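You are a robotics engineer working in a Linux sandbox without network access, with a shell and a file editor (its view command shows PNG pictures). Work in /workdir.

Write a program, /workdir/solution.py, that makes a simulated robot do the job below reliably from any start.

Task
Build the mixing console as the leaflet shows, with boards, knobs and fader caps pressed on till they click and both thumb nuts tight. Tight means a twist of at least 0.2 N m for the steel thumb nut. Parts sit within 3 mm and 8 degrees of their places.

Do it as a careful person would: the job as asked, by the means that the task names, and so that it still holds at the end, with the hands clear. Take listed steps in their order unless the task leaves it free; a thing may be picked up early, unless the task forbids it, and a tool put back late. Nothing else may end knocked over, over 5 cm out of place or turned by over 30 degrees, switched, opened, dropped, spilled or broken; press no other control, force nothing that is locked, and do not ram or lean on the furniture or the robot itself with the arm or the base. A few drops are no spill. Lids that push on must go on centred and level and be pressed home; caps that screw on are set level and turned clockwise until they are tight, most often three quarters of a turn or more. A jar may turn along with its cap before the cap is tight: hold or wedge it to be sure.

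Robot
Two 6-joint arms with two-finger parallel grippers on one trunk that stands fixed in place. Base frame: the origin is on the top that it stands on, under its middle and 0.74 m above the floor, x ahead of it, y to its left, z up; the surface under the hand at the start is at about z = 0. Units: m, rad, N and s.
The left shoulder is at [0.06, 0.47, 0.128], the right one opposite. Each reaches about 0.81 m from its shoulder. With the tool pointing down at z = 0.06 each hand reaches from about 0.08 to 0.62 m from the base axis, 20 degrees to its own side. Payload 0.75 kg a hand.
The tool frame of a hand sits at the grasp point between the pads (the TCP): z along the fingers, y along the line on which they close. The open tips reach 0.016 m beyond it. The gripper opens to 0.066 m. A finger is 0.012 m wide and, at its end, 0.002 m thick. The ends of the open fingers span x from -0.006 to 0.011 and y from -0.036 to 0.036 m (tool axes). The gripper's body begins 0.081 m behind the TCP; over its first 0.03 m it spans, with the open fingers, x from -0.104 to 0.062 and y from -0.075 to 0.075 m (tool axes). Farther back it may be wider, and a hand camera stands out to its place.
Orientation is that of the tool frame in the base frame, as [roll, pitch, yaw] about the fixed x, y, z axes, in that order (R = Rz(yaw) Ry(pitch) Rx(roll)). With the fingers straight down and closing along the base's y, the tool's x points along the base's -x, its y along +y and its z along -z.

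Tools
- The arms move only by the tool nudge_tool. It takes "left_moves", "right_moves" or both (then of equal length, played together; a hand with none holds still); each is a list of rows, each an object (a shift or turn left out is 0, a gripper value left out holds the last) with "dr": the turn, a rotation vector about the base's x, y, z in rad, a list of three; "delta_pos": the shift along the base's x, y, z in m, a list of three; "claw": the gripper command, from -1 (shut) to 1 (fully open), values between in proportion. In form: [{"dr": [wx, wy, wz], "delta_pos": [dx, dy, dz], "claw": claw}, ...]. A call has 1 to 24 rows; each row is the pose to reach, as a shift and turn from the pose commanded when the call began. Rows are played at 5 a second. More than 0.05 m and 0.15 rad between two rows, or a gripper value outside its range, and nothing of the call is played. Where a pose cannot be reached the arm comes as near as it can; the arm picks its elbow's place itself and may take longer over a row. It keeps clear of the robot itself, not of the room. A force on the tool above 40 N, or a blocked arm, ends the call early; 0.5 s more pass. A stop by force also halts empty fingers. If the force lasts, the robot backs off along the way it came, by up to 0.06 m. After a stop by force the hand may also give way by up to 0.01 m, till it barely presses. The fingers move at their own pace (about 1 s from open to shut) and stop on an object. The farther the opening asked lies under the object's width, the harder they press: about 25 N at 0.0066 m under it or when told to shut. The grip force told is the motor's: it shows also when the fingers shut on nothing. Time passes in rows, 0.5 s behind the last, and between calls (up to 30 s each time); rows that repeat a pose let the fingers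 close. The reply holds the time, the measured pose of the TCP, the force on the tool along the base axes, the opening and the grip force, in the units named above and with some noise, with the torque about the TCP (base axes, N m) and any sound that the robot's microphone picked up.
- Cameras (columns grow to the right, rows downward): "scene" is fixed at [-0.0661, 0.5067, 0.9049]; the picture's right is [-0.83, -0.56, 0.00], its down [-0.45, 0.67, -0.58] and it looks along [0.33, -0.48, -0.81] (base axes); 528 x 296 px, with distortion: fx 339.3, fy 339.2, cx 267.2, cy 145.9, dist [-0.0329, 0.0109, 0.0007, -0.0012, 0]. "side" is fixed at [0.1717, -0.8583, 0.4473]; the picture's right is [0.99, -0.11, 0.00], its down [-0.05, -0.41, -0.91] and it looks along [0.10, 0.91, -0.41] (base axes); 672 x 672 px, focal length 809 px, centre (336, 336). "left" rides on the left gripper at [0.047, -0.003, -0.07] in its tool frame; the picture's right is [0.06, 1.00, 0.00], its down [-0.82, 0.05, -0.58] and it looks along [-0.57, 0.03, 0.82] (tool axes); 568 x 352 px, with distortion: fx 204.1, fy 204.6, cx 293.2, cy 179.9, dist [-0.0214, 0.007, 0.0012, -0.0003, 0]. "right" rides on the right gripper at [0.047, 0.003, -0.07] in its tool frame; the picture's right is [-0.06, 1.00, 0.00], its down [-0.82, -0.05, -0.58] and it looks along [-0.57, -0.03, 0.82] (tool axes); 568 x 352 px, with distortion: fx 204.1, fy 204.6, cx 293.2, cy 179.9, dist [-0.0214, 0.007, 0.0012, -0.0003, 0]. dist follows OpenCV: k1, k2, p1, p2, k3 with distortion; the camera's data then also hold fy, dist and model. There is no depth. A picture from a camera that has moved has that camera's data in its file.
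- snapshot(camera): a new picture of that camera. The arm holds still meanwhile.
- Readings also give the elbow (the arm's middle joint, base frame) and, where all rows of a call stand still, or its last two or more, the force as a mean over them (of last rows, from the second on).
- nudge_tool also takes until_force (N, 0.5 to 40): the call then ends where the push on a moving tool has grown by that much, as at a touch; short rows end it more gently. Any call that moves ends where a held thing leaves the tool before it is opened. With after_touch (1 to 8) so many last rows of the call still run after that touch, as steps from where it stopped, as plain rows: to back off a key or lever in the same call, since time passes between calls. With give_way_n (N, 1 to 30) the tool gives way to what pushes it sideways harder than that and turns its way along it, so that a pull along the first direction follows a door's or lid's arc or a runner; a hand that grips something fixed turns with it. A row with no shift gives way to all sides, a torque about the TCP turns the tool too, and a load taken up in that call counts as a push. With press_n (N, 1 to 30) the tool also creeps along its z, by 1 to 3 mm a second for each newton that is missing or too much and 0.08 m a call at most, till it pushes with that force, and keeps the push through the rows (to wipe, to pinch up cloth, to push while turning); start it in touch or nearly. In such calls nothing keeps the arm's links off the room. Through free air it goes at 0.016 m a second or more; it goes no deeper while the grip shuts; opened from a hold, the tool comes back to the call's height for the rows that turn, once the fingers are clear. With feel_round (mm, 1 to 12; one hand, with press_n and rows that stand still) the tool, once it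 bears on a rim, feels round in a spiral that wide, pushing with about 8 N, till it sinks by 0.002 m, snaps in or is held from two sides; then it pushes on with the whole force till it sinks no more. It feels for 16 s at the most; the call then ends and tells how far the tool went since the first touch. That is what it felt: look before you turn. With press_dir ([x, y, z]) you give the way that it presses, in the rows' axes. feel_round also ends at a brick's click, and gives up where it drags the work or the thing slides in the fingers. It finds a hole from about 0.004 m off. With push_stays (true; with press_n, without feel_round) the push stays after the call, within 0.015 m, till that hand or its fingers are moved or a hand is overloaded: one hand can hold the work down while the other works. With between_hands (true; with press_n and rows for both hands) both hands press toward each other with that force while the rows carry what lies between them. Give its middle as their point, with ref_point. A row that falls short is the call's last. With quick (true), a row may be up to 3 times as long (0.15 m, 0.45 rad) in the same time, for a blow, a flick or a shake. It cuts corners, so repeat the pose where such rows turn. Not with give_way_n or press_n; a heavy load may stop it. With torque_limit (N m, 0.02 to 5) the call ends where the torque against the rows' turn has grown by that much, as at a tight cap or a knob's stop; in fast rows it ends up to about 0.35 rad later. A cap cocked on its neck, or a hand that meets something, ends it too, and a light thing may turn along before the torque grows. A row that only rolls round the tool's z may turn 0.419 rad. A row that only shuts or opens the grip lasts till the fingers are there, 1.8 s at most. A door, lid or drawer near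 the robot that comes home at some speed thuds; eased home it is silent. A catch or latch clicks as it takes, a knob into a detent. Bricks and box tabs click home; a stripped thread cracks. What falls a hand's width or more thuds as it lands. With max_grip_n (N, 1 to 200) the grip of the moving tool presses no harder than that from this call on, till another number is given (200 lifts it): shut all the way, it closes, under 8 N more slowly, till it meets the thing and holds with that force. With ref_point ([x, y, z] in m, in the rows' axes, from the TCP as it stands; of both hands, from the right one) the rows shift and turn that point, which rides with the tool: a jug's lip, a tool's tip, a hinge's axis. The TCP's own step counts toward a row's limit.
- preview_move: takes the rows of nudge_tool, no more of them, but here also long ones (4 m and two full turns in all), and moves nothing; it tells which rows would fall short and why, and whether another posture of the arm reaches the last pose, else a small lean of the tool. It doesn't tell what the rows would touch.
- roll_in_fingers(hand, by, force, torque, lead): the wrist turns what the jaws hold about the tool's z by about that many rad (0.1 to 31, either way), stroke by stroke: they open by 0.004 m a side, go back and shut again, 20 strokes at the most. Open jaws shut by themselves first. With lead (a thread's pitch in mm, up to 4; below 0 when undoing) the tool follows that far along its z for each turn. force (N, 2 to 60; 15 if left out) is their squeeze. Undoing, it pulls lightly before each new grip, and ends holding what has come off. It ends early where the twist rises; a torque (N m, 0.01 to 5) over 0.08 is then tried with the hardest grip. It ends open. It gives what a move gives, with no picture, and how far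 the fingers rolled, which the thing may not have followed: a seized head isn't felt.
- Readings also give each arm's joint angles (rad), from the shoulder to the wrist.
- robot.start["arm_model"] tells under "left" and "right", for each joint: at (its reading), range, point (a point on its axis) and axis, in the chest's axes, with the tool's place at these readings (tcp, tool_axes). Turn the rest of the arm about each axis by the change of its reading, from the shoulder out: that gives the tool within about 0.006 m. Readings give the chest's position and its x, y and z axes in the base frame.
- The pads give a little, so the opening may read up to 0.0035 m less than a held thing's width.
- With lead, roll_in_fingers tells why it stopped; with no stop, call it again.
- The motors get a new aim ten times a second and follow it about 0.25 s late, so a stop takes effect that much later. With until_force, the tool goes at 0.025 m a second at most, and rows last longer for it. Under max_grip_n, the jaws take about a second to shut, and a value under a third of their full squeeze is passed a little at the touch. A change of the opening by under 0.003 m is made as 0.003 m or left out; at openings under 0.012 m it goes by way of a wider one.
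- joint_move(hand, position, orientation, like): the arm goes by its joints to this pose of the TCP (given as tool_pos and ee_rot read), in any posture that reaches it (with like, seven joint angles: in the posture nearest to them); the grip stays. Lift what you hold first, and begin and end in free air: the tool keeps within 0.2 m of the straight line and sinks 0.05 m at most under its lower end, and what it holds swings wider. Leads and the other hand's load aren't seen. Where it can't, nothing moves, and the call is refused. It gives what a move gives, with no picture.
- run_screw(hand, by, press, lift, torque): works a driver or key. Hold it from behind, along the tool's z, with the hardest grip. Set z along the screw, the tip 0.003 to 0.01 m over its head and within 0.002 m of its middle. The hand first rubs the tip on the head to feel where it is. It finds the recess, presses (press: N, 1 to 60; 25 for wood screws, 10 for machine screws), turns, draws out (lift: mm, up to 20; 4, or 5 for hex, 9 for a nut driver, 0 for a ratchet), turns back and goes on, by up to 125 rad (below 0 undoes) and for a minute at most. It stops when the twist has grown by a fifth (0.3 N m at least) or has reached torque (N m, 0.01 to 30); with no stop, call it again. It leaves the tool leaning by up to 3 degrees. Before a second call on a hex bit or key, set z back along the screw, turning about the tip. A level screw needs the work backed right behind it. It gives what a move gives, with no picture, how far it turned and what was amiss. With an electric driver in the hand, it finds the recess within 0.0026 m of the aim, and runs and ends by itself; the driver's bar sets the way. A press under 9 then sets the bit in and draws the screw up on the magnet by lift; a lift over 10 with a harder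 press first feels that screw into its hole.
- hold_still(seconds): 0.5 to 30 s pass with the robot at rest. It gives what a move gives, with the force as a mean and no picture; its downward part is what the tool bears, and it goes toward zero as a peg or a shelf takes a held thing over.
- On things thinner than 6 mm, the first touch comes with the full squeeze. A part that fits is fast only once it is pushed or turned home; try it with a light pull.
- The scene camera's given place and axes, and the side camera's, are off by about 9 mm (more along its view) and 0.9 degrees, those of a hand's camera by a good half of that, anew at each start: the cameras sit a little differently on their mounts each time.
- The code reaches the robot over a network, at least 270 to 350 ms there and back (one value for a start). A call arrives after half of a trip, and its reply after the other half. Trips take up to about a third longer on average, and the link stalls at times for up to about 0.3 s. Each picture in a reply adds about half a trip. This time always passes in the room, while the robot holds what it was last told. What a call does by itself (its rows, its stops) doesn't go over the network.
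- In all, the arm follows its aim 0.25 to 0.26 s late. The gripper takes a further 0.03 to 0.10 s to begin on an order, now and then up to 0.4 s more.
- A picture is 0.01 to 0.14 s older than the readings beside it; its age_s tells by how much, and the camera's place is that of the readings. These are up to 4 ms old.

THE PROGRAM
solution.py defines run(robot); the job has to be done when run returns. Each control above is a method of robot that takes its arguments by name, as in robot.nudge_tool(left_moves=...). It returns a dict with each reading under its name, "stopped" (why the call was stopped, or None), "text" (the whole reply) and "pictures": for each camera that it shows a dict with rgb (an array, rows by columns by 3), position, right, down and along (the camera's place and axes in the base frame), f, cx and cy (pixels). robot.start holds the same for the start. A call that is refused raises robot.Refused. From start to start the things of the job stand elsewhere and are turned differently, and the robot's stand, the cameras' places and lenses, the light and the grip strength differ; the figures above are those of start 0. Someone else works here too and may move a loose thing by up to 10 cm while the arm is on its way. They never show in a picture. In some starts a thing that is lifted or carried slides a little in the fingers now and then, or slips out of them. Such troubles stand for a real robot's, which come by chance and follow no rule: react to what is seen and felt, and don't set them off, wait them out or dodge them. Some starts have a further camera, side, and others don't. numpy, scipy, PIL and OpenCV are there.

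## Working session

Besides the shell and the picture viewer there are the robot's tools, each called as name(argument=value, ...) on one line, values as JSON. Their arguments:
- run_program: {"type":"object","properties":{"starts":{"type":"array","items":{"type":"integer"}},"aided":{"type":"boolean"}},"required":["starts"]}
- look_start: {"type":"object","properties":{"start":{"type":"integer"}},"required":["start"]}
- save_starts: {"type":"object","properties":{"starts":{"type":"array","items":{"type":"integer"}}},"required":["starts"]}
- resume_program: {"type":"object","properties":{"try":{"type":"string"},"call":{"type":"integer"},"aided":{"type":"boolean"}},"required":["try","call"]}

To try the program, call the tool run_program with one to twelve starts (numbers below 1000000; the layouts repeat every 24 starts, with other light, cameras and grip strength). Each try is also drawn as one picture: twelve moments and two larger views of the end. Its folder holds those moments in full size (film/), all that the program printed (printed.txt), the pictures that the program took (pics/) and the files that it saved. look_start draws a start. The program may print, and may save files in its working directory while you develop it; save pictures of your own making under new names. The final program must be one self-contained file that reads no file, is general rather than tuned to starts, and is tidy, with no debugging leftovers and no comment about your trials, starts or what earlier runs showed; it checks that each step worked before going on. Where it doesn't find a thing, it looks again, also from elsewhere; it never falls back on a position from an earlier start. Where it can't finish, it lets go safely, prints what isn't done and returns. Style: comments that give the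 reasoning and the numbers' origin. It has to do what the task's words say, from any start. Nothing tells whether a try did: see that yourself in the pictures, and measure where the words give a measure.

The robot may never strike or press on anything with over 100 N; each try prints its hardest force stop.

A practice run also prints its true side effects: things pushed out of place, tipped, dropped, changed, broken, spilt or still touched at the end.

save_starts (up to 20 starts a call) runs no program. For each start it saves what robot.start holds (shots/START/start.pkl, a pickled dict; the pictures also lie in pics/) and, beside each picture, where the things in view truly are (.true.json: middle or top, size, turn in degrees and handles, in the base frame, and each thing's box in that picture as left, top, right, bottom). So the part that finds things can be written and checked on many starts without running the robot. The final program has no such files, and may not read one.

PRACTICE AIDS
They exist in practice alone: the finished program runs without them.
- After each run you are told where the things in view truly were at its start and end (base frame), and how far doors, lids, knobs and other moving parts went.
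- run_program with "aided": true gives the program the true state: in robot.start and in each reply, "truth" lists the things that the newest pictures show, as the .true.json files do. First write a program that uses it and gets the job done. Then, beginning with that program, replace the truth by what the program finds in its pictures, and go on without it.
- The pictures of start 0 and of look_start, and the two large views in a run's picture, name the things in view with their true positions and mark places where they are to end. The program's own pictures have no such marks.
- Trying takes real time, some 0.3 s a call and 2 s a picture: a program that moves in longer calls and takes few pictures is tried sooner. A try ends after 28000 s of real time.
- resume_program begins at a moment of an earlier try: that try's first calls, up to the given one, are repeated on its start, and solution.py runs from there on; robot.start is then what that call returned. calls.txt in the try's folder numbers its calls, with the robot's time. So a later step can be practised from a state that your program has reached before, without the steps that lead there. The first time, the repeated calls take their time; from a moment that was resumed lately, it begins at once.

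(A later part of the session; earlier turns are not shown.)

```bash
cd /workdir && ls && cat runs/040_start191/printed.txt | tail -30 && wc -l src/*.py solution.py && cmp solution.py old/solution_run40.py && cat mk mkrel
```

```text
__pycache__
cfg.json
dev
lay.py
mk
mkrel
mockall
nt
old
pics
runs
shots
solution.py
src
start0
states.txt
truth_tab.py
v
xs
Setback: no arm can take the plate to its place.
Setback: no arm can take the plate to its place.
Setback: no arm can take the plate to its place.
Setback: no arm can take the plate to its place.
Setback: no arm can take the plate to its place.
Setback: no arm can take the plate to its place.
Not done: faceplate, front thumb nut, rear thumb nut, red board's knob, yellow board's knob, green board's knob, blue board's knob, red fader cap, yellow fader cap, green fader cap, blue fader cap.
   111 src/a_geom.py
   124 src/b_shape.py
    94 src/c_parts.py
   223 src/d_view.py
    45 src/e_fingers.py
    39 src/f_arm.py
   123 src/g_belief.py
   263 src/h_motion.py
   173 src/i_spot.py
   253 src/j_sight.py
   271 src/k_plan.py
   242 src/l_work.py
   310 src/m_job.py
  2232 solution.py
  4503 total
#!/bin/bash
# dev build; optional JSON config
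cd /workdir; (echo 'import os; os.environ["OMP_NUM_THREADS"] = os.environ["OPENBLAS_NUM_THREADS"] = "1"'; cat src/[a-y]_*.py dev/dbg.py) > solution.py; echo "${1:-{\}}" > cfg.json; python3 -m py_compile solution.py
#!/bin/bash
# clean build
cd /workdir; cat src/[a-y]_*.py | grep -v '#DEV$' | sed 's/^#REL//' > solution.py; python3 -m py_compile solution.py; wc -l solution.py
```

```bash
cd /workdir && cat src/k_plan.py
```

```text
# ---------------------------------------------------------------------------
# Choosing arm, grip and way, by reach and by room for the hand.
# ---------------------------------------------------------------------------

# The hand behind its fingers (mm, tool axes; middles and half sizes): the
# fingers' rails, the block opposite the camera, the camera, the wrist.
HAND_BOXES = np.array([[[0, 0, -115], [38, 75, 34]], [[-60, 0, -118], [58, 27, 34]],
                       [[48, 0, -92], [22, 25, 32]], [[0, 0, -180], [40, 40, 50]]]) * MM
# The robot's own post with its pole, and the feet of the arms.
STAND = Shape([cylinder(0, 0, 98, 0, 70, BLACK)] + [cylinder(60, y, 215, 0, 25, BLACK) for y in (470, -470)]
              + [cylinder(-0.1 * z, 0, 44, z, z + 15, BLACK) for z in range(70, 400, 30)]
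              + [cylinder(60, y, 130, z, z + 20, BLACK) for y in (470, -470) for z in range(25, 160, 40)])
HAND_CORNERS = np.array([middle + half * signs for middle, half in HAND_BOXES
                         for signs in itertools.product((1, -1), repeat=3)])
SIDE_LIMIT = 0.59  # beyond the feet there may be a wall, or other people's things
FOOT_CLEARANCE = 0.125  # of a rising part, from an arm's axis
TRAVEL_HEIGHT = 0.068  # under a carried part: the console is 55 mm high at its handles
OVERVIEW_HEIGHT = 0.12  # of an empty hand's TCP: a whole board shows from there
APPROACH = 0.03  # the last of the way to a grip or a seat is straight down
LEANS = (0, -12, 12, -22, 22, -32, 32)  # degrees, about the line on which the fingers close
MOST_LEANS = (-41, 34)  # at which the camera, or the block opposite it, still clears the table
# The frame is the tool's pose in the part's. A makeshift only serves to lay the part somewhere handier.
Grip = collections.namedtuple("Grip", "name frame width cost makeshift")
Plan = collections.namedtuple("Plan", "cost arm grip opening end")


def tool_at(tip, yaw=0.0, lean=0.0):
    """The tool's pose from where its fingertips are. A lean leaves the pads upright."""
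    return pose(tip, turn(UP * yaw) @ DOWN @ turn([0, lean, 0])) @ pose(-UP * TIP)


def grips_of(part):
    """The pads touch near their tips, so those reach far down: a part then pivots least."""
    round_about = range(0, 360, 30)
    # For each way to grip: the tips' place (mm), the width there (mm), the yaws, a cost.
    ways = {"meter": [((0, 0, 8), 48, (90, 270), 0), ((0, 0, 8), 29.8, (0, 180), 0.4)],
            # By the fader's body, near the middle; or else by the potentiometer.
            "board": [((0, 6, 4.5), 12, (90, 270), 0), ((0, SHAFT_Y - 1, 4.5), 13.7, (90, 270), 0.4)],
            # At a handle's inner post the plate's weight has no lever to pivot it between the pads.
            "plate": [((x, 0, 9), 10.5, (90, 270), 0) for x, _ in HANDLES],
            "cap": [((0, 0, 4), 13.8, (90, 270), 0), ((0, 0, 4), 21.9, (0, 180), 0.15)],
            "knob": [((0, 0, 5), 18, round_about, 0)],
            "nut": [((0, 0, 5), 24.2, round_about, 0)]}[part.kind]
    # A leaning tip's lower corner dips, so it is set a little higher.
    return [Grip((tip, yaw, lean), tool_at((tip + UP * abs(lean) / 25) * MM, yaw * DEG, lean * DEG), width * MM,
                 cost + (lean / 30) ** 2, cost > 0.3 or abs(lean) > 25)
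            for tip, width, yaws, cost in ways for yaw in yaws for lean in LEANS]


def tumbled_grips(part, leans, spin):
    """Grips round the middle of a tumbled part, with the pads on the axis that it has tilted about."""
    middle, width = apply(part.rest, part.shape.middle[0]), np.ptp(apply(part.rest, part.shape.corners)[:, 0])
    middle[2] = max(middle[2], 8.4 * MM)  # so that the tips' lower corners clear the table
    return [Grip((yaw, lean), spin @ inverse(part.rest) @ tool_at(middle, yaw * DEG, lean * DEG) @ pose(UP * 5 * MM),
                 width, (lean / 60) ** 2, True) for yaw in (90, 270) for lean in leans]


def box_distance(points, middle, half):
    beyond = np.abs(points - middle) - half
    return (norm(np.maximum(beyond, 0)) + np.minimum(beyond.max(axis=-1), 0)).min(initial=1.0)


def overhead(arm, tool):
    """The pose above a tool pose at which the hand, or the part in it, passes over everything."""
    lack = OVERVIEW_HEIGHT - tool[2, 3]
    if arm.held:
        shape = arm.held.shape  # a long part dips if it pivots
        lack = TRAVEL_HEIGHT + 0.13 * shape.radius - apply(tool @ arm.held.frame, shape.corners)[:, 2].min()
    return arm.within_reach(raised(tool, max(0, lack)), 0.08)


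def turns_of(frame, period):
    """The poses in which a thing of some period looks as it does in frame."""
    return [frame @ pose(yaw=yaw) for yaw in np.arange(0, 2 * np.pi - DEG, max(period, 30 * DEG))]


class Planner:
    """Plans among the things as they lie now; part is the one that is to be moved."""

    def __init__(self, arms, parts, part=None):
        self.arms, self.part, self.efforts = arms, part, {}
        self.points = np.vstack([STAND.skin] + [apply(other.pose, other.shape.skin)
                                                for other in parts if other.found and other is not part])
        self.tall = self.points[self.points[:, 2] > 0.045]
        # Where the leaflet stands at the far side of the table, a wall may be right behind it.
        far = self.tall[:, 0].max() - 0.02
        self.limits = np.array([max(far, 0.62) if far > 0.45 else np.inf, SIDE_LIMIT])

    def wall_room(self, points):
        return (self.limits - np.abs(points[:, :2])).min()

    def foot_room(self, frame):
        """How far the part, at some pose, is from the arms' feet."""
        skin = apply(frame, self.part.shape.skin)
        return min(norm((skin - arm.shoulder)[:, :2]).min() for arm in self.arms) - FOOT_CLEARANCE

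    def finger_room(self, tool, opening):
        """Distance to the nearest thing. Each finger widens from its tip as FINGER_EDGES tell."""
        x, y, z = apply(inverse(tool), self.points[norm(self.points - tool[:3, 3]) < 0.1]).T
        back, out = np.minimum(TIP - z, 0.08), np.abs(y) - opening / 2
        return np.max([-back, x - 9 * MM - 0.2 * back, -x - 5 * MM - 0.365 * back,
                       out - 2 * MM - 0.44 * back, 0.1 * back - out], axis=0).min(initial=1.0)

    def hand_room(self, arm, tool):
        corners = apply(tool, HAND_CORNERS)
        lowest = corners[:, 2].min()
        points = apply(inverse(tool), self.tall if lowest > 0.05 else self.points)
        # The forearm runs from the wrist towards the shoulder, about level.
        wrist = apply(tool, -UP * WRIST_TO_TOOL)
        towards = arm.shoulder - wrist
        forearm = apply(inverse(pose(wrist, yaw=np.arctan2(towards[1], towards[0]))), self.tall)
        return min(box_distance(points[:, None], *HAND_BOXES.transpose(1, 0, 2)),
                   box_distance(forearm[self.tall[:, 2] > 0.17], [0.1, 0, 0], [0.1, 0.025, 0.025]),
                   self.wall_room(corners), 2 * (lowest - 0.01))

    def effort(self, arm, tool, opening):
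        """What speaks against working at a pose: 0 if nothing, 1 if it is tight, inf if it can't be."""
        key = arm.hand, round(opening, 4), (tool.round(4) + 0.0).tobytes()
        if key not in self.efforts:
            self.efforts[key] = np.inf
            margin = min(arm.margin(tool), arm.margin(raised(tool, APPROACH)))
            if margin > 0.02:
                # The robot keeps the middles of its fingers 0.14 m from the middle of its foot.
                middles = apply(tool, [[0, side * (opening / 2 + 9 * MM), -0.04] for side in (1, -1)])
                body = norm(middles - arm.shoulder * [1, 1, 0] - [0.01, 0, 0.03]).min() - 0.14
                fingers, hand = self.finger_room(tool, opening), self.hand_room(arm, tool)
                if fingers > -2 * MM and hand > -5 * MM and body > 0:
                    bend = arm.angles_for(tool)[2] - LEAST_BEND  # a nearly straight elbow moves in jumps
                    rooms = np.array([margin / 0.3, bend / 0.6, fingers / (4 * MM), hand / 0.025, body / 0.02])
                    self.efforts[key] = np.maximum(1 - rooms, 0) ** 2 @ [1, 4, 1.5, 2, 2]
        return self.efforts[key]

    def carry(self, start, ends, grips=None):
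        """The best way for one arm to take the part from a pose to one of some others."""
        best = Plan(np.inf, None, None, None, None)
        grips = grips or [grip for grip in grips_of(self.part) if not grip.makeshift]
        for arm, grip in itertools.product(self.arms, grips):
            tool = start @ grip.frame
            # Between close neighbours the fingers open less wide.
            cost, opening = min((self.effort(arm, tool, grip.width + spare) + extra, grip.width + spare)
                                for spare, extra in ((14 * MM, 0), (8 * MM, 0.2)))
            cost += grip.cost + 0.3 * self.part.failures[arm.hand, grip.name]
            if cost < best.cost:
                roll = arm.angles_for(tool)[5]
                for index, end in enumerate(ends):
                    total = cost + self.effort(arm, end @ grip.frame, grip.width + 8 * MM)
                    if total < best.cost:
                        total += 0.02 * abs(roll) + 0.05 * abs(arm.angles_for(end @ grip.frame)[5] - roll)
                        best = min(best, Plan(total, arm, grip, opening, index), key=lambda plan: plan.cost)
        return best

    def table_room(self, frame, points):
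        """How far the part, lying at some pose, is from what stands on the table under some points."""
        shape = self.part.shape
        return box_distance(apply(inverse(frame), points * [1, 1, 0]), shape.centre, shape.high - shape.centre)

    def way_out(self):
        """The shift along the table that takes the part clear of an arm's foot; mostly none."""
        def cost(shift):
            frame = pose(shift) @ self.part.pose
            room = self.table_room(frame, self.points[len(STAND.skin):])
            return max(0, -self.foot_room(frame)) + 2 * max(0, 3 * MM - room) + 0.1 * norm(shift)

        lengths = np.arange(0, 0.05, 0.01) if self.foot_room(self.part.pose) < -3 * MM else [0]
        shifts = [turn(UP * angle * DEG) @ [length, 0, 0] for length in lengths for angle in range(0, 360, 30)]
        return min(shifts, key=cost)

    def free_places(self, yaw, enough=0.035):
        """A dozen poses on the table where the part has room, roomy ones between the arms first."""
        options, result = [], []
        for place in grid([0.07, -0.3], [0.35, 0.3], 0.02).reshape(-1, 3):
            near = self.points[norm(self.points[:, :2] - place[:2]) < self.part.shape.radius + enough]
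            for turned in np.arange(0, min(self.part.period, np.pi), np.pi / 4):
                frame = pose(place, yaw=yaw + turned)
                room = self.table_room(frame, near)
                if room > 0.01:
                    options.append((min(room, enough) - 0.1 * norm(place - [0.21, 0, 0]) - MM * turned, frame))
        for _, frame in sorted(options, key=lambda option: -option[0]):
            if len(result) < 12 and all(norm((frame - other)[:3, 3]) > 0.05 for other in result):
                result.append(frame)
        return result

    def refuge(self, arm):
        """Where to lay down the held part: where it lay, unless that has become hard to get at."""
        part = self.part

        def cost(place):
            taken = self.table_room(place, self.points[len(STAND.skin):]) < -3 * MM
            effort = self.effort(arm, place @ inverse(part.frame), arm.opening)
            return effort + 1.5 * (place is not part.source) + 9 * taken

        return min([part.source] + [frame @ part.rest for free in self.free_places(yaw_of(part.pose))
                                    for frame in turns_of(free, min(part.period, np.pi))], key=cost)

    def relay(self, start, ends):
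        """The best way to lay the part down between the arms, for a second grip: a plan and that pose."""
        best, place = Plan(np.inf, None, None, None, None), None
        for free in self.free_places(yaw_of(ends[0])):
            for stop in turns_of(free, np.pi)[:1 + (self.part.period > np.pi)]:
                stops = turns_of(stop, self.part.period)
                first = self.carry(start, stops, grips_of(self.part))
                if first.cost < best.cost:
                    cost = first.cost + self.carry(stop, ends).cost
                    if cost < best.cost:
                        best, place = first._replace(cost=cost), stops[first.end]
        return best, place

    def righting(self):
        """The best way to turn a tumbled part back: a plan and the pose to let it go in.

        It is taken with the hand leaning far one way, and let go with the hand leaning the other way;
        the rest of a quarter turn it tips by itself. If there is no room for that, it is moved as it lies.
        """
        part, best, place = self.part, Plan(np.inf, None, None, None, None), None
        places = [frame for free in self.free_places(0, 0.11)[:4] for frame in turns_of(free, DEG)]
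        spins = turns_of(np.eye(4), part.period if part.rest[2, 2] < -0.5 else 2 * np.pi)
        for angle, leans, extra in ((np.ptp(MOST_LEANS), MOST_LEANS, 0), (0, LEANS, 4)):
            rest = part.shape.resting(turn([-angle * DEG, 0, 0]) @ part.rest[:3, :3])
            for spin in spins:
                ends = [frame @ rest @ inverse(spin) for frame in places]
                plan = self.carry(part.pose, ends, tumbled_grips(part, leans, spin)) if extra < best.cost else best
                if plan.cost + extra < best.cost:
                    best, place = plan._replace(cost=plan.cost + extra), ends[plan.end]
        return best, place

    def viewpoint(self, arm, spot, height, leans=(5, -12, 25)):
        """A tool pose that has a spot in the part of the picture above the fingers."""
        options = []
        for lean, aside in itertools.product(leans, (0, -0.25, 0.25, -0.5, 0.5)):
            # That part's middle is 11 degrees off the tool's axis.
            eye = spot + height * np.array([np.tan((lean - 11) * DEG), aside * np.sign(arm.shoulder[1] - spot[1]), 1])
            tool = pose(eye, DOWN @ turn([0, lean * DEG, 0])) @ pose(-arm.camera.frame[:3, 3])
            if norm((tool[:3, 3] - arm.shoulder)[:2]) > 0.18:  # nearer to its shoulder the arm swings wildly
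                cost = self.effort(arm, tool, FULL_OPENING) + abs(lean - leans[0]) / 100 + abs(aside) / 2
                options.append((cost, tool))
        cost, tool = min(options, key=lambda option: option[0], default=(np.inf, None))
        return tool if cost < np.inf else None

    def way_room(self, arm, stops):
        room = 1.0
        for start, end in zip(stops, stops[1:]):
            start, end = arm.angles_for(start), arm.angles_for(end)
            way = None if start is None or end is None else way_between(start, end, 12)
            if way is None:
                return -1.0
            for angles in way:
                tool = arm.base.frame @ forward(angles + arm.joints.errors)[0]
                room = min(room, self.hand_room(arm, tool), self.finger_room(tool, arm.opening),
                           0.008 + 0.1 * arm.margin(tool))
                if arm.held:
                    shape, frame = arm.held.shape, tool @ arm.held.frame
                    tall = apply(inverse(frame), self.tall)
                    room = min(room, box_distance(tall, shape.centre, shape.high - shape.centre),
                               self.wall_room(apply(frame, shape.corners)), self.foot_room(frame) + 0.02)
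        return room

    def route(self, arm, start, goal):
        """Stops from one high pose to another: straight, or by a roomier spot where the hand turns."""
        enough = min(0.018, self.way_room(arm, [start, start]), self.way_room(arm, [goal, goal])) - 0.004
        best, middle = (self.way_room(arm, [start, goal]), [goal]), (start[:3, 3] + goal[:3, 3]) / 2
        offsets = sorted(itertools.product((0, -0.07, 0.07, -0.14, 0.14), (0, -0.08, 0.08), (0, 0.08)), key=norm)
        for offset in offsets:
            stops = [pose(middle + offset, start[:3, :3]), pose(middle + offset, goal[:3, :3]), goal]
            if best[0] < enough and min(map(arm.margin, stops[:2])) > 0:
                best = max(best, (self.way_room(arm, [start] + stops), stops), key=lambda pair: pair[0])
        if best[0] < min(0, enough) - 0.01:
            raise Setback(f"the {arm.hand} hand has no free way")
        note("  route", best[0] * 1e3, enough * 1e3, len(best[1])) if len(best[1]) > 1 or best[0] < 0.01 else None  #DEV
        return best[1]
```

```bash
cd /workdir && cat src/l_work.py
```

```text
# ---------------------------------------------------------------------------
# Looking round, picking up and putting down. One arm works at a time.
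# ---------------------------------------------------------------------------

# Spots that cover the table within the arms' reach: a picture from 0.27 m
# shows a strip 0.17 m deep and 0.6 m wide.
SPOTS = np.array([[x, y, 0] for y in (-0.25, 0.25) for x in np.linspace(0.49, -0.05, 7)])
HIGH_VIEW = 0.37  # from there the whole case shows, and the fingers clear the leaflet
CLOSE_VIEW = 0.13  # from there a nut's collar is 3 pixels high


class Worker:
    def __init__(self, robot):
        self.link, belief = Link(robot), Belief()
        self.arms = [Arm(self.link, belief, hand) for hand in HANDS]
        self.sight = Sight(self.link, belief)
        self.parts, self.parked = self.sight.parts, set()
        self.case, self.leaflet, self.plate = self.parts[:3]

    def planner(self, part=None):
        return Planner(self.arms, self.parts, part)

    # Getting about

    def fly(self, arm, goal, opening):
        start = overhead(arm, arm.tool.pose)
        if start[2, 3] > arm.tool.pose[2, 3] + 8 * MM:
            arm.move(start, 0.02)
        for stop in self.planner(arm.held).route(arm, start, overhead(arm, goal)):
            arm.move(stop, opening=None if arm.held else opening)

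    def park(self, arm):
        if arm not in self.parked:
            self.fly(arm, tool_at(arm.shoulder * [1, 0.87, 0] + [0.23, 0, 0.23]), FULL_OPENING)
            self.parked.add(arm)

    def travel(self, arm, goal, opening=FULL_OPENING):
        """Takes the other arm out of the way, and this one to above a pose."""
        for other in self.arms:
            if other is not arm:
                self.park(other)
        self.parked.discard(arm)
        self.fly(arm, goal, opening)

    # Looking round

    def search(self, wanted, near=None, height=0.27, only=None, rounds=3):
        """Looks from spot after spot, each round from other places, till the wanted things are found."""
        for wider, farther, higher in ((1, 0, 0), (1.4, 0.045, 0.02), (0.4, 0.02, 0.05))[:rounds]:
            spots = SPOTS * [1, wider, 1] + [farther, 0, 0]
            if near is not None:
                close = near * [1, 1, 0] + np.outer(np.add((0, 0.09, -0.09), farther), [1, 0, 0])
                spots = np.vstack([close, spots[np.argsort(norm(spots - near))]])
            for spot in spots:
                if all(part.found for part in wanted):
                    return True
                arm = min(self.arms, key=lambda arm: norm(arm.shoulder - spot))
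                tool = self.planner().viewpoint(arm, spot, height + higher)
                note("SEARCH", spot * 100, height, tool is not None, [p.name for p in wanted if not p.found][:6])  #DEV
                if tool is not None:
                    self.travel(arm, tool)
                    self.sight.take_stock(arm, self.sight.snap(arm), only)
        return all(part.found for part in wanted)

    def find_case(self):
        for arm in self.arms:
            self.sight.take_stock(arm, self.sight.snap(arm, calibrate=True), [self.case])
        # Till the leaflet is found the hands stay higher than it is, or over the case.
        if not self.search([self.case], np.array([0.3, 0, 0]), HIGH_VIEW, [self.case]):
            raise Setback("the case wasn't found")
        # Seen with the hand turned two ways, the case tells each arm's errors.
        for arm in sorted(self.arms, key=lambda arm: norm(arm.tool.pose[:3, 3] - self.case.place)):
            side = np.sign(arm.shoulder[1])
            for yaw, opening in ((0, 0.04), (-1.2 * side, FULL_OPENING)):
                self.travel(arm, tool_at(self.case.place + [0.02, 0.07 * side, 0.14], yaw), opening)
                self.sight.take_stock(arm, self.sight.snap(arm, calibrate=True), [self.case])

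    def survey(self):
        """One look round. What it misses is searched for when it is needed."""
        self.search([self.leaflet], apply(self.case.pose, [0.01, 0.2, 0]), HIGH_VIEW, [self.case, self.leaflet])
        self.search(self.parts[2:], rounds=1)

    def inspect(self, arm, part):
        """Checks from above that a loose part is still there, and how it and its neighbours lie."""
        view = self.sight.snap(arm)
        self.sight.take_stock(arm, view)
        if not part.found:
            raise Setback(f"the {part.name} is no longer there")
        self.sight.check_way_round(arm, view, part)

    # Handling

    def plan_for(self, part, ends):
        """A plan to take a part to one of the ends, or else to a stop on the table: then that too."""
        planner = self.planner(part)
        plan, stop = planner.carry(part.pose, ends), None
        if plan.cost > 1.5:
            first, place = planner.relay(part.pose, ends)
            if first.cost + 1 < plan.cost:
                plan, stop = first, place
        if plan.arm is None:
            raise Setback(f"no arm can take the {part.name} to its place")
        note("PLAN", part.name, plan.cost, plan.arm.hand, "open", plan.opening * 1e3, "grip", plan.grip.cost, "margin", plan.arm.margin(part.pose @ plan.grip.frame), plan.arm.margin((ends[plan.end] if stop is None else stop) @ plan.grip.frame), None if stop is None else stop[:2, 3] * 1e3)  #DEV
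        return plan, stop

    def go_over(self, part, ends):
        """Brings a hand over a part, planning anew as long as the part isn't as it was thought to lie."""
        for _ in range(4):
            plan, stop = self.plan_for(part, ends)
            before = part.pose
            self.travel(plan.arm, before @ plan.grip.frame)
            self.inspect(plan.arm, part)
            moved = step_between(before, part.pose)
            if norm(moved[3:]) < 0.012 and norm(moved[:3]) < 20 * DEG:
                return plan, stop
        raise Setback(f"the {part.name} doesn't stay in one place")

    def pick(self, part, plan):
        arm, grip = plan.arm, plan.grip
        part.failures[arm.hand, grip.name] += 1  # if this is needed again, another grip is preferred
        arm.set_opening(plan.opening)
        up = (part.pose @ inverse(part.rest))[:3, 2]
        arm.move(pose(up * APPROACH) @ part.pose @ grip.frame, 0.02)
        if not self.sight.look(arm, [part])[part]:
            part.miss()
            raise Setback(f"the {part.name} isn't under the hand")
        arm.move(pose(up * 5 * MM) @ part.pose @ grip.frame, 0.006)
        arm.settle(part.pose @ grip.frame, UP * TIP, MM)
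        arm.set_opening(0)
        note("  shut", arm.opening * 1e3); check(part, "shut")  #DEV
        if not -4 * MM < arm.opening - grip.width < 2 * MM:  # the pads give a little
            arm.set_opening(plan.opening)
            raise Setback(f"the fingers didn't get the {part.name}")
        part.hang_on(arm.tool)
        arm.held, part.grip = part, grip
        if part.perched:
            part.fallen = False
        else:
            part.source = part.pose
        # The pads centre it as they shut. Later it can only slide and pivot between them.
        pads = inverse(part.frame) @ pose(UP * TIP)
        part.loosen(carried(spread([6, 4, 2] if part is self.plate else [1, 1.5, 2], [0.5, 1, 0.4]), pads))
        part.leeway = carried(spread([3 if part is self.plate else 0.7, 5, 0.7], [1, 0.2, 3]), pads)
        shift = self.planner(part).way_out()
        if shift.any():
            note("  way out", shift * 1e3)  #DEV
            arm.move(pose(shift + UP * 4 * MM) @ arm.tool.pose, 0.005, free=False)
            part.source = pose(shift) @ part.source
        arm.move(arm.within_reach(raised(arm.tool.pose, APPROACH)), 0.008)
        seen = self.sight.look(arm, [part])[part]
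        self.check_hold(arm)
        if seen is False:
            raise Setback(f"the {part.name} isn't in the fingers as it should be")

    def check_hold(self, arm):
        part = arm.held
        note("  inhand", part.kind, twist_of(part.frame @ part.grip.frame) * U, part.last, arm.opening * 1e3); check(part, "held")  #DEV
        if arm.opening < 0.5 * part.grip.width:
            raise Setback(f"the {part.name} has left the fingers")

    def release(self, arm):
        """Lets go without any push left, and rises straight up."""
        arm.bear(0, UP * TIP)
        arm.held = None
        arm.set_opening(arm.opening + 9 * MM)
        arm.move(arm.within_reach(raised(arm.tool.pose, APPROACH)), 0.008)

    def put_down(self, arm, place):
        part = arm.held
        note("PUT DOWN", part.name, place[:2, 3] * 1e3)  #DEV
        self.travel(arm, place @ inverse(part.frame))
        self.sight.look(arm, [self.case, part])
        goal = place @ inverse(part.frame)
        arm.move(raised(goal, 0.012), 0.015)
        arm.move(raised(goal, -2.5 * MM), 0.004, free=False)  # a little beyond, to be sure of touch
        part.lay_down(part.pose, 3, 2)
        self.release(arm)

    def still_holds(self, arm):
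        arm.set_opening(0)
        return arm.opening > 0.5 * arm.held.grip.width

    def recover(self):
        """Gets both hands empty after a setback."""
        for arm in self.arms:
            part = arm.held
            if part and self.still_holds(arm):
                self.put_down(arm, self.planner(part).refuge(arm))
            elif part:
                arm.held = None
                part.lose()

    # After a fall

    def look_closely(self, part):
        """Finds a fallen part anew from near and aslant, where it shows best which way up it is."""
        planner, part.found = self.planner(), False
        for arm in sorted(self.arms, key=lambda arm: norm(arm.shoulder - part.place)):
            tool = planner.viewpoint(arm, part.place, CLOSE_VIEW, (-22, 36, -12, 25))
            if tool is not None:
                self.travel(arm, tool)
                arm.move(tool, 0.02)
                self.sight.take_stock(arm, self.sight.snap(arm), [self.case, part])
                if part.found:
                    return
        part.miss()

    def turn_back(self, part):
        plan, stop = self.planner(part).righting()
        if plan.arm is None:
            raise Setback(f"no arm can take the {part.name} as it lies")
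        note("RIGHTING", part.name, tilt_of(part.rest) / DEG, tilt_of(stop) / DEG, plan.cost, plan.arm.hand, plan.grip.name, stop[:3, 3] * 1e3)  #DEV
        self.travel(plan.arm, part.pose @ plan.grip.frame)
        self.pick(part, plan)
        self.put_down(plan.arm, stop)

    def lay_back(self, part):
        """Takes a part off the things that it has fallen on, and back to where it lay."""
        plan, stop = self.go_over(part, [part.source])
        part.source = part.source if stop is None else stop
        self.pick(part, plan)
        self.put_down(plan.arm, part.source)

    def get_ready(self, part):
        """Makes sure that a part is found, and lies level and the right way up."""
        for _ in range(8):
            if not self.search([part], part.place if part.place.any() else None):
                part.failures["search"] += 1
                raise Setback(f"the {part.name} wasn't found")
            if part.perched and part.place[2] > 4 * MM:
                self.lay_back(part)
            elif part.perched:
                part.fallen = False
            elif part.fallen:
                self.look_closely(part)
            if part.found and part.upright:
                return
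            if part.found:
                self.turn_back(part)
        raise Setback(f"the {part.name} can't be set upright")
```

```bash
cd /workdir && cat src/m_job.py; cat dev/dbg.py
```

```text
# ---------------------------------------------------------------------------
# Building the console.
# ---------------------------------------------------------------------------

# How far above its seat a part meets the frame, pins, stud, shaft or lever that guide it.
ENTRIES = {"meter": 5.7 * MM, "board": 9 * MM, "plate": 20 * MM, "nut": 12 * MM, "knob": 12 * MM, "cap": 10 * MM}
# Pushes (N) that are tried in turn till a part clicks.
PUSHES = {"board": (14, 20, 26), "knob": (16, 20, 25), "cap": (10, 15, 22)}
NUT_LEVEL = 36  # a nut drops this far down its stud before the thread takes it
PITCH = 1 * MM  # of the M6 studs
STROKE = 5.0  # rad: the last joint has 6.1
NUT_CLEAR, NUT_LIGHT = 0.036, 0.0215  # openings round the 24 mm nut: free of it, and pressing with 10 N
TIGHT = 0.2  # N m, as asked
ROLL_FRICTION = 0.045  # N m: the most that the last joint reads when it turns freely
# Where else (mm) a part is offered when it lands on top of its guide.
PECKS = 0.8 * np.array([(0, 0), (1, 0), (-1, 0), (0, 1), (0, -1), (1, 1), (-1, -1), (1, -1), (-1, 1),
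                        (2, 0), (-2, 0), (0, 2), (0, -2)])


class Seat:
    """Where a part belongs: a place (mm) in the frame of the case or of a board."""

    def __init__(self, name, kind, base, place, colour=None):
        self.name, self.kind, self.colour, self.base = name, kind, colour, base
        self.frame, self.entry = pose(np.array(place) * MM), ENTRIES[kind]
        self.part, self.fast, self.done = None, False, False
        self.proofs = 0  # readings in which its nut has stood the twist

    @property
    def pose(self):
        return self.base.pose @ self.frame

    def offset(self, part):
        return twist_of(inverse(self.pose) @ part.pose)


class Builder(Worker):
    def __init__(self, robot):
        super().__init__(robot)
        case, boards = self.case, [part for part in self.parts if part.kind == "board"]
        # In the leaflet's order.
        self.seats = [Seat("meter", "meter", case, (0, METER_Y, FLOOR))]
        self.seats += [Seat(f"{colour} board", "board", case, (x, BOARD_Y, BOARD_LEVEL), colour)
                       for colour, x in LANES.items()]
        self.seats.append(Seat("faceplate", "plate", case, (0, 0, PLATE_LEVEL)))
        self.seats += [Seat(f"{where} thumb nut", "nut", case, (*stud, NUT_LEVEL))
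                       for where, stud in zip(("front", "rear"), STUDS)]
        self.seats += [Seat(f"{board.colour} board's knob", "knob", board, (0, SHAFT_Y, 20)) for board in boards]
        self.seats += [Seat(f"{board.colour} fader cap", "cap", board, (0, LEVER_Y, 20), board.colour)
                       for board in boards]

    def fetch(self, seat):
        """Gets a part for a seat into a hand that can put it there, and returns that arm."""
        parts = [part for part in self.parts if part.loose and (part.kind, part.colour) == (seat.kind, seat.colour)]
        # One that has fallen comes first, as it may lie in the way.
        part = min(parts, key=lambda part: (part.failures["search"], not part.fallen, not part.found,
                                            norm(part.place - seat.pose[:3, 3])))
        self.get_ready(part)
        if part is self.plate:
            self.press_again(("board",))
        for _ in range(3):
            frames = turns_of(seat.frame, part.period)
            plan, stop = self.go_over(part, [seat.base.pose @ frame for frame in frames])
            self.pick(part, plan)
            if stop is None:
                seat.frame = frames[plan.end]
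                return plan.arm
            self.put_down(plan.arm, stop)
        raise Setback(f"the {part.name} can't be brought within reach of its place")

    def look_at_console(self, arm, part):
        seen = self.sight.look(arm, [self.case, part])
        if arm.held:
            self.check_hold(arm)
        if seen[self.case] is False:
            self.case.found = False
            raise Setback("the console isn't where it was")
        return seen[part]

    def insert(self, arm, seat):
        """Offers the held part to its guide with a light touch, at places a little apart, till it sinks."""
        part = arm.held

        def goal(height, shift=(0, 0)):
            tool = raised(seat.pose, height) @ inverse(part.frame)
            return stepped(tool, np.r_[0, 0, 0, tool[:2, :2] @ shift * MM, 0])

        if part is self.plate:
            # It hides the case, so first it is held too far across: then the case's end shows.
            across = 0.5 * (seat.pose - goal(0))[:3, 3] * [1, 1, 0]
            self.travel(arm, pose(across) @ goal(0))
            self.look_at_console(arm, part)
        self.travel(arm, goal(0))
        self.look_at_console(arm, part)
        arm.move(goal(seat.entry + 0.012), 0.01)
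        self.look_at_console(arm, part)
        for shift in PECKS:
            point = part.frame[:3, 3]
            arm.settle(goal(seat.entry + 4 * MM, shift), point, 0.35 * MM, part.shape.radius * (part.period > DEG))
            before = arm.tool.pose[:3, :2].T @ ((part.place - seat.pose[:3, 3]) * [1e3, 1e3, 0])  #DEV
            arm.creep(arm.miss(goal(seat.entry - 7 * MM, shift), point), point, free=False)
            note("  PECK", part.kind, shift, before, seat.offset(part) * U, arm.tool.pose[:3, :2].T @ ((part.place - seat.pose[:3, 3]) * [1e3, 1e3, 0]))  #DEV
            sunk = max(seat.entry - 4 * MM, seat.entry / 2)
            if seat.offset(part)[5] < sunk:
                self.look_at_console(arm, part)
                note("  sunk?", seat.offset(part) * U)  #DEV
                if seat.offset(part)[5] < sunk and tilt_of(part.pose) < 6 * DEG:
                    return
            arm.creep(np.r_[0, 0, 0, 0, 0, seat.entry + 4 * MM - seat.offset(part)[5]], point, free=False)
            self.look_at_console(arm, part)
            if tilt_of(part.frame @ part.grip.frame) > 20 * DEG:  # the pads have little hold left
                raise Setback(f"the {part.name} has pivoted in the fingers")
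            if tilt_of(part.pose) > 2 * DEG:
                arm.move(goal(seat.entry + 0.01), 0.005)
        raise Setback(f"the {part.name} doesn't go in")

    def lower(self, arm, seat):
        """Slides the held part down its guide as far as it goes freely."""
        part = arm.held
        for _ in range(4):
            height = seat.offset(part)[5]
            if height < 2 * MM:
                return
            arm.move(raised(arm.tool.pose, -min(height + MM, 7 * MM)), 0.0025, free=False)
            note("  lower", seat.offset(part) * U, arm.force)  #DEV
            if seat.offset(part)[5] > height - MM:
                return

    def rub_in(self, arm, seat):
        """The faceplate has 1 mm of play between the cheeks. Rubbed to and fro, an end that lies on one slips in."""
        part = arm.held
        away = -np.sign(part.grip.frame[0, 3])
        for width in (2, 3, 4):
            for shift in (width, -width, 0):
                miss = apply(seat.pose, np.array([away * shift, 0, -2]) * MM) - part.place
                arm.move(pose(miss) @ arm.tool.pose, 0.0025, free=False)
                note("  rub", shift, seat.offset(part) * U, arm.force)  #DEV
            if seat.offset(part)[5] < 0.5 * MM:
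                return

    def press(self, arm, point, forces, clicks):
        """Presses harder and harder till the count of clicks has grown."""
        for force in forces:
            if self.link.clicks <= clicks:
                arm.bear(force, point)
                note("  press", force, arm.force, arm.tool.pose[:3, 3] * 1e3, self.link.clicks)  #DEV

    def put_in(self, seat):
        arm = self.fetch(seat)
        part, clicks = arm.held, self.link.clicks
        try:
            self.insert(arm, seat)
            self.lower(arm, seat)
        except Setback:
            # A small part that slips out right over its seat may drop into it; the check below tells.
            if part is self.plate or norm(seat.offset(part)[3:5]) > 6 * MM or self.still_holds(arm):
                raise
        if part is self.plate:
            self.rub_in(arm, seat)
        # From here on the part stays in the console, whatever happens to the grip.
        seat.part, point, part.leeway, arm.held = part, part.frame[:3, 3], None, None
        part.reset(seat.frame, spread(0.3, 0.3), seat.base)
        try:
            self.press(arm, point, PUSHES.get(part.kind, ()) * (arm.opening > 0.5 * part.grip.width), clicks)
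        finally:
            self.release(arm)
        seat.fast = self.link.clicks > clicks and part.kind in PUSHES
        self.check_seat(arm, seat)

    def check_seat(self, arm, seat):
        part = seat.part
        self.travel(arm, arm.tool.pose)
        part.leeway = spread([3, 3, 1], [1.5, 1.5, 4])
        seen = self.look_at_console(arm, part)
        if not seen and not seat.fast:  # a leaning hand may hide it
            seen = self.look_at_console(self.hand_over(seat, (0, 0, 30), FULL_OPENING)[0], part)
        note("SEATED", seat.name, seen, seat.fast, seat.offset(part) * U); check(part, "seated")  #DEV
        part.leeway = None
        if not seen and not seat.fast:
            seat.part = None
            part.lose()
            raise Setback(f"the {part.name} isn't in its place")

    def hand_over(self, seat, tip, opening):
        """Brings the handier arm upright over a point (mm) of a seat. Returns it, and the tool's pose there."""
        planner, frames = self.planner(seat.part), [tool_at(np.array(tip) * MM, yaw * DEG) for yaw in range(0, 360, 30)]

        def cost(option):
            arm, tool = option[0], seat.pose @ option[1]
            effort = planner.effort(arm, tool, opening) + 0.1 * (arm in self.parked)
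            return effort if effort == np.inf else effort + 0.05 * abs(arm.angles_for(tool)[5])

        arm, frame = min(itertools.product(self.arms, frames), key=cost)
        self.travel(arm, seat.pose @ frame)
        self.look_at_console(arm, seat.part)
        arm.move(raised(seat.pose @ frame, APPROACH), 0.015, opening)
        self.look_at_console(arm, seat.part)
        return arm, frame

    def press_on_top(self, seat):
        """Presses with the shut fingertips, which can't slide as a grip can."""
        tip = {"board": (0, 6, 12.6), "knob": (0, 0, 17), "cap": (0, 0, 12.5)}[seat.kind]
        arm, frame = self.hand_over(seat, tip, 0)
        clicks = self.link.clicks
        arm.move(raised(seat.pose @ frame, 0.014), 0.005)
        arm.settle(raised(seat.pose @ frame, 0.008), UP * TIP, 0.7 * MM)
        arm.creep(arm.miss(seat.pose @ frame, UP * TIP), UP * TIP, free=False)
        self.press(arm, UP * TIP, (15, 22, 28, 33), clicks)
        arm.bear(0, UP * TIP)
        seat.fast |= self.link.clicks > clicks
        self.check_seat(arm, seat)

    @property
    def popped(self):
        return self.link.clicks < sum(seat.fast and seat.kind in PUSHES for seat in self.seats)

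    def press_again(self, kinds):
        """A knock has been heard to loosen some parts, so one after the other is pressed till as many have clicked."""
        for seat in self.seats:
            if seat.done and seat.kind in kinds and self.popped:
                self.press_on_top(seat)

    def hard_stroke(self, arm):
        """Turns a nut on with the hardest grip, in small steps. Returns the twist that it stood after each.

        Where the pads slip over the knurls, the twist swells and fades every 30 degrees.
        """
        arm.set_opening(0)
        twists, width = [], arm.opening
        # A shrinking opening means that the nut is rolling off the pads' edge.
        while len(twists) < 11 and max(twists, default=0) < 2 * TIGHT and arm.opening > width - 1.3 * MM:
            arm.roll(3 * DEG, 0.1, None)
            twists.append(arm.twist)
        note("  HARD", np.array(twists) * 100)  #DEV
        return twists

    def tighten(self, seat):
        """Spins a nut down with a light grip, which slips before the case can turn along; then twists it tight."""
        nut, snug = seat.part, False
        arm, frame = self.hand_over(seat, (0, 0, 5), NUT_CLEAR)
        save_state(self, "tighten")  #DEV
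        arm.move(raised(seat.pose @ frame, 5 * MM), 0.006)
        for _ in range(13):
            arm.roll(-STROKE / 2 - arm.joints.readings[5], 0.4, NUT_CLEAR)
            self.look_at_console(arm, nut)
            note("  nut", seat.offset(nut) * U); check(nut); check(self.case)  #DEV
            tip = apply(seat.pose, UP * (seat.offset(nut)[5] + (2.5 if snug else 4.5) * MM))
            arm.settle(tool_at(tip, yaw_of(arm.tool.pose[:3, :3] @ DOWN)), UP * TIP, 0.4 * MM)
            if snug:
                twists = self.hard_stroke(arm)
                # Single readings scatter by 0.02 N m, so the twist has to show in two strokes.
                seat.proofs += min(2, np.greater(twists, TIGHT + ROLL_FRICTION).sum())
                snug, seat.fast = max(twists) > 0.6 * TIGHT, seat.proofs >= 4
                if seat.fast:
                    break
            else:
                before = arm.joints.readings[5]
                snug = arm.roll(STROKE, 0.4, NUT_LIGHT, torque_limit=TIGHT / 2) or arm.twist > 0.6 * TIGHT
                nut.frame = raised(nut.frame, (before - arm.joints.readings[5]) / (2 * np.pi) * PITCH)
                nut.loosen(spread(0, [0, 0, 0.3]))
        self.release(arm)
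        self.check_seat(arm, seat)

    def fill(self, seat):
        if not self.search([self.case], self.case.place, HIGH_VIEW):
            raise Setback("the console wasn't found")
        pops = self.link.pops
        if seat.part is None:
            self.put_in(seat)
        if seat.kind in PUSHES and (not seat.fast or self.link.pops > pops):
            self.press_on_top(seat)
        if not seat.fast and seat.kind == "nut":
            save_state(self, "nut on")  #DEV
            self.tighten(seat)
        if not seat.fast and seat.kind not in ("meter", "plate"):
            raise Setback(f"the {seat.name} isn't fast")
        self.sight.join(seat.part, self.case)
        seat.done = True

    def persist(self, step, *arguments):
        """Tries a step again after each setback, some times at most."""
        for _ in range(6):
            try:
                self.recover()
                step(*arguments)
                return True
            except Setback as setback:
                note("SETBACK", setback); save_state(self, "setback")  #DEV
                print(f"Setback: {setback}.")
        return False

    def build(self):
        if self.case.found or self.persist(self.find_case) and self.persist(self.survey):  #DEV
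#REL        if self.persist(self.find_case) and self.persist(self.survey):
            for seat in self.seats:
                if not seat.done: note("SEAT", seat.name); save_state(self, seat.name)  #DEV
                # The parts under the faceplate have to be in before it goes on, and it before the rest.
                if not seat.done and not self.persist(self.fill, seat) and seat.kind in ("meter", "board", "plate"):
                    break
            self.persist(self.press_again, ("knob", "cap"))
        for arm in self.arms:
            self.persist(self.park, arm)
        missing = [seat.name for seat in self.seats if not seat.done] + ["a part that came loose again"] * self.popped
        print(f"Not done: {', '.join(missing)}." if missing else "The console is built.")


def run(robot):
    Builder(robot).build()


# ---- development helpers ----
import os, pickle, time, traceback, io, sys, json, types
np.set_printoptions(precision=1, suppress=True, linewidth=220)
cv2.setNumThreads(1)
U = np.r_[[1 / DEG] * 3, [1e3] * 3]
class DBG: tried = collections.deque(maxlen=200); n = 0; truth = None; t = 0; fits = []; cands = []; moves = []; stop_at = None; setbacks = 0; limit = 3
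def note(*a):
    print(f"[{DBG.n} {DBG.t:.0f}s]", *[round(float(x), 2) if isinstance(x, (float, np.floating)) else x for x in a], file=open("notes.txt", "a"))
def show(view, sc=2):
    im = cv2.resize(view.rgb, None, fx=sc, fy=sc, interpolation=cv2.INTER_CUBIC)
    for p, f in DBG.fits:
        if not hasattr(f, 'dev'): continue
        px, ac = f.dev['edges'].locate(view, f.frame)
        for p, m in zip(px, f.dev['matched']): cv2.circle(im, tuple(int(v) for v in np.rint(((p + .5) * sc - .5) * 8)), 7, (0, 255, 255) if m else (255, 0, 255), -1, cv2.LINE_AA, 3)
    os.makedirs('ov', exist_ok=True); cv2.imwrite(f'ov/{DBG.n}.jpg', im[..., ::-1])
    note('  look', *[f"{p.name} {f.share:.2f}/{f.count} {norm(f.moved[3:]) * 1e3:.1f};" for p, f in DBG.fits if f.count])
    if DBG.cands: note('  cands', *[f"{n} {s:.2f}/{sh:.2f}/{c} {at * 100};" for n, s, sh, c, at in (DBG.cands if len(DBG.cands) < 30 else sorted(DBG.cands, key=lambda c: -c[2])[:30])])
    DBG.fits, DBG.cands = [], []
class Spy:
    def __init__(s, robot): s.r = robot; s.start = robot.start; s.Refused = robot.Refused; DBG.truth = robot.start.get('truth')
    def __getattr__(s, name):
        def f(**k):
            r = getattr(s.r, name)(**k); DBG.n += 1; DBG.t = r.get('time_s', DBG.t)
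            if r.get('truth'): DBG.truth = r['truth']
            with open('log.pk', 'ab') as o: pickle.dump((DBG.n, name, k, r), o)
            return r
        return f
def kind_of(n):
    for k, v in (('case', 'case'), ('face', 'plate'), ('board', 'board'), ('meter', 'meter'), ('cap', 'cap'), ('knob', 'knob'), ('nut', 'nut')):
        if k in n: return v, (n.split()[0] if v in ('board', 'cap') else None)
def true_pose(t):
    T = pose([t['centre'][0], t['centre'][1], t['foot_top_z'][0]], yaw=t['yaw'] * DEG)
    return T @ pose([0, -.0015, 0]) if 'case' in t['name'] else T
def check(part, tag=''):
    if not DBG.truth: return
    c = apply(part.pose, part.shape.centre + ([0, .0015, 0] if part.kind == 'case' else 0))
    T = [t for t in DBG.truth if kind_of(t['name']) == (part.kind, part.colour)]
    if not T: return
    t = min(T, key=lambda t: norm(t['centre'] - c))
    note('  CHECK', tag, part.name, 'est', c * 1e3, 'true-est', (t['centre'] - c) * 1e3, 'yaw', yaw_of(part.pose) / DEG, t['yaw'], 'tilt', tilt_of(part.pose) / DEG, t['tilt'])
def said(r):
    keys = ('time_s', 'left_', 'right_', 'chest', 'left joints', 'right joints')
    note('  SAID', r['stopped'], '|', ' / '.join(l for l in r['text'].split('\n') if l and not l.startswith(keys))[:600], {k: v for k, v in r.items() if not k.startswith(keys) and k not in ('text', 'pictures', 'truth', 'stopped')})
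def trail(a, r):
    if r['stopped'] or r.get('heard') or 'short' in r['text']: said(r)
class Pk(pickle.Pickler):
    def persistent_id(s, o):
        if type(o) is Spy: return 'robot'
        if isinstance(o, type) and globals().get(o.__name__) is o and o is not Rotation: return o.__name__
class Stop(BaseException): pass
def save_state(job, tag):
    os.makedirs('st', exist_ok=True)
    with open(f'st/{DBG.n}.pk', 'wb') as f: Pk(f).dump(job)
    open('/workdir/states.txt', 'a').write(json.dumps([DBG.t, DBG.last, os.getcwd(), DBG.n, tag]) + '\n')
    pickle.dump(DBG.moves, open('moves.pk', 'wb'))
    DBG.setbacks += tag == 'setback'
    if tag == DBG.stop_at or DBG.setbacks > DBG.limit: raise Stop()
def load_state(path, robot):
    class Un(pickle.Unpickler):
        def persistent_load(s, i): return robot if i == 'robot' else globals()[i]
    job = Un(open(path, 'rb')).load()
    for a in job.arms:
        if a.picture_offsets and a.picture_offsets[0].ndim == 1: a.picture_offsets = []
    return job
def run(robot):
    robot = Spy(robot); DBG.last = None; cfg = json.load(open('/workdir/cfg.json')); DBG.stop_at = cfg.get('stop_at'); DBG.limit = cfg.get('limit', 3)
    pickle.dump(robot.start, open('start.pk', 'wb'))
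    try:
        if robot.start.get('time_s', 1) > 0.5:
            job = load_state(cfg['state'], robot); DBG.n = int(os.path.basename(cfg['state'])[:-3]); exec(cfg.get('fix', ''), dict(globals(), job=job))
        else: job = Builder(robot)
        if hasattr(type(robot.r), 'mock'): robot.r.mock(job, globals())
        job.build()
    except Stop: pass
    except Exception: note('CRASH', traceback.format_exc()); print('CRASH', traceback.format_exc()[-300:])
    note('END cpu', time.process_time()); pickle.dump(DBG.moves, open('moves.pk', 'wb'))
Part.last = None; Part.fallen = False; Part.mistakes = []
Link.pops = 0
```

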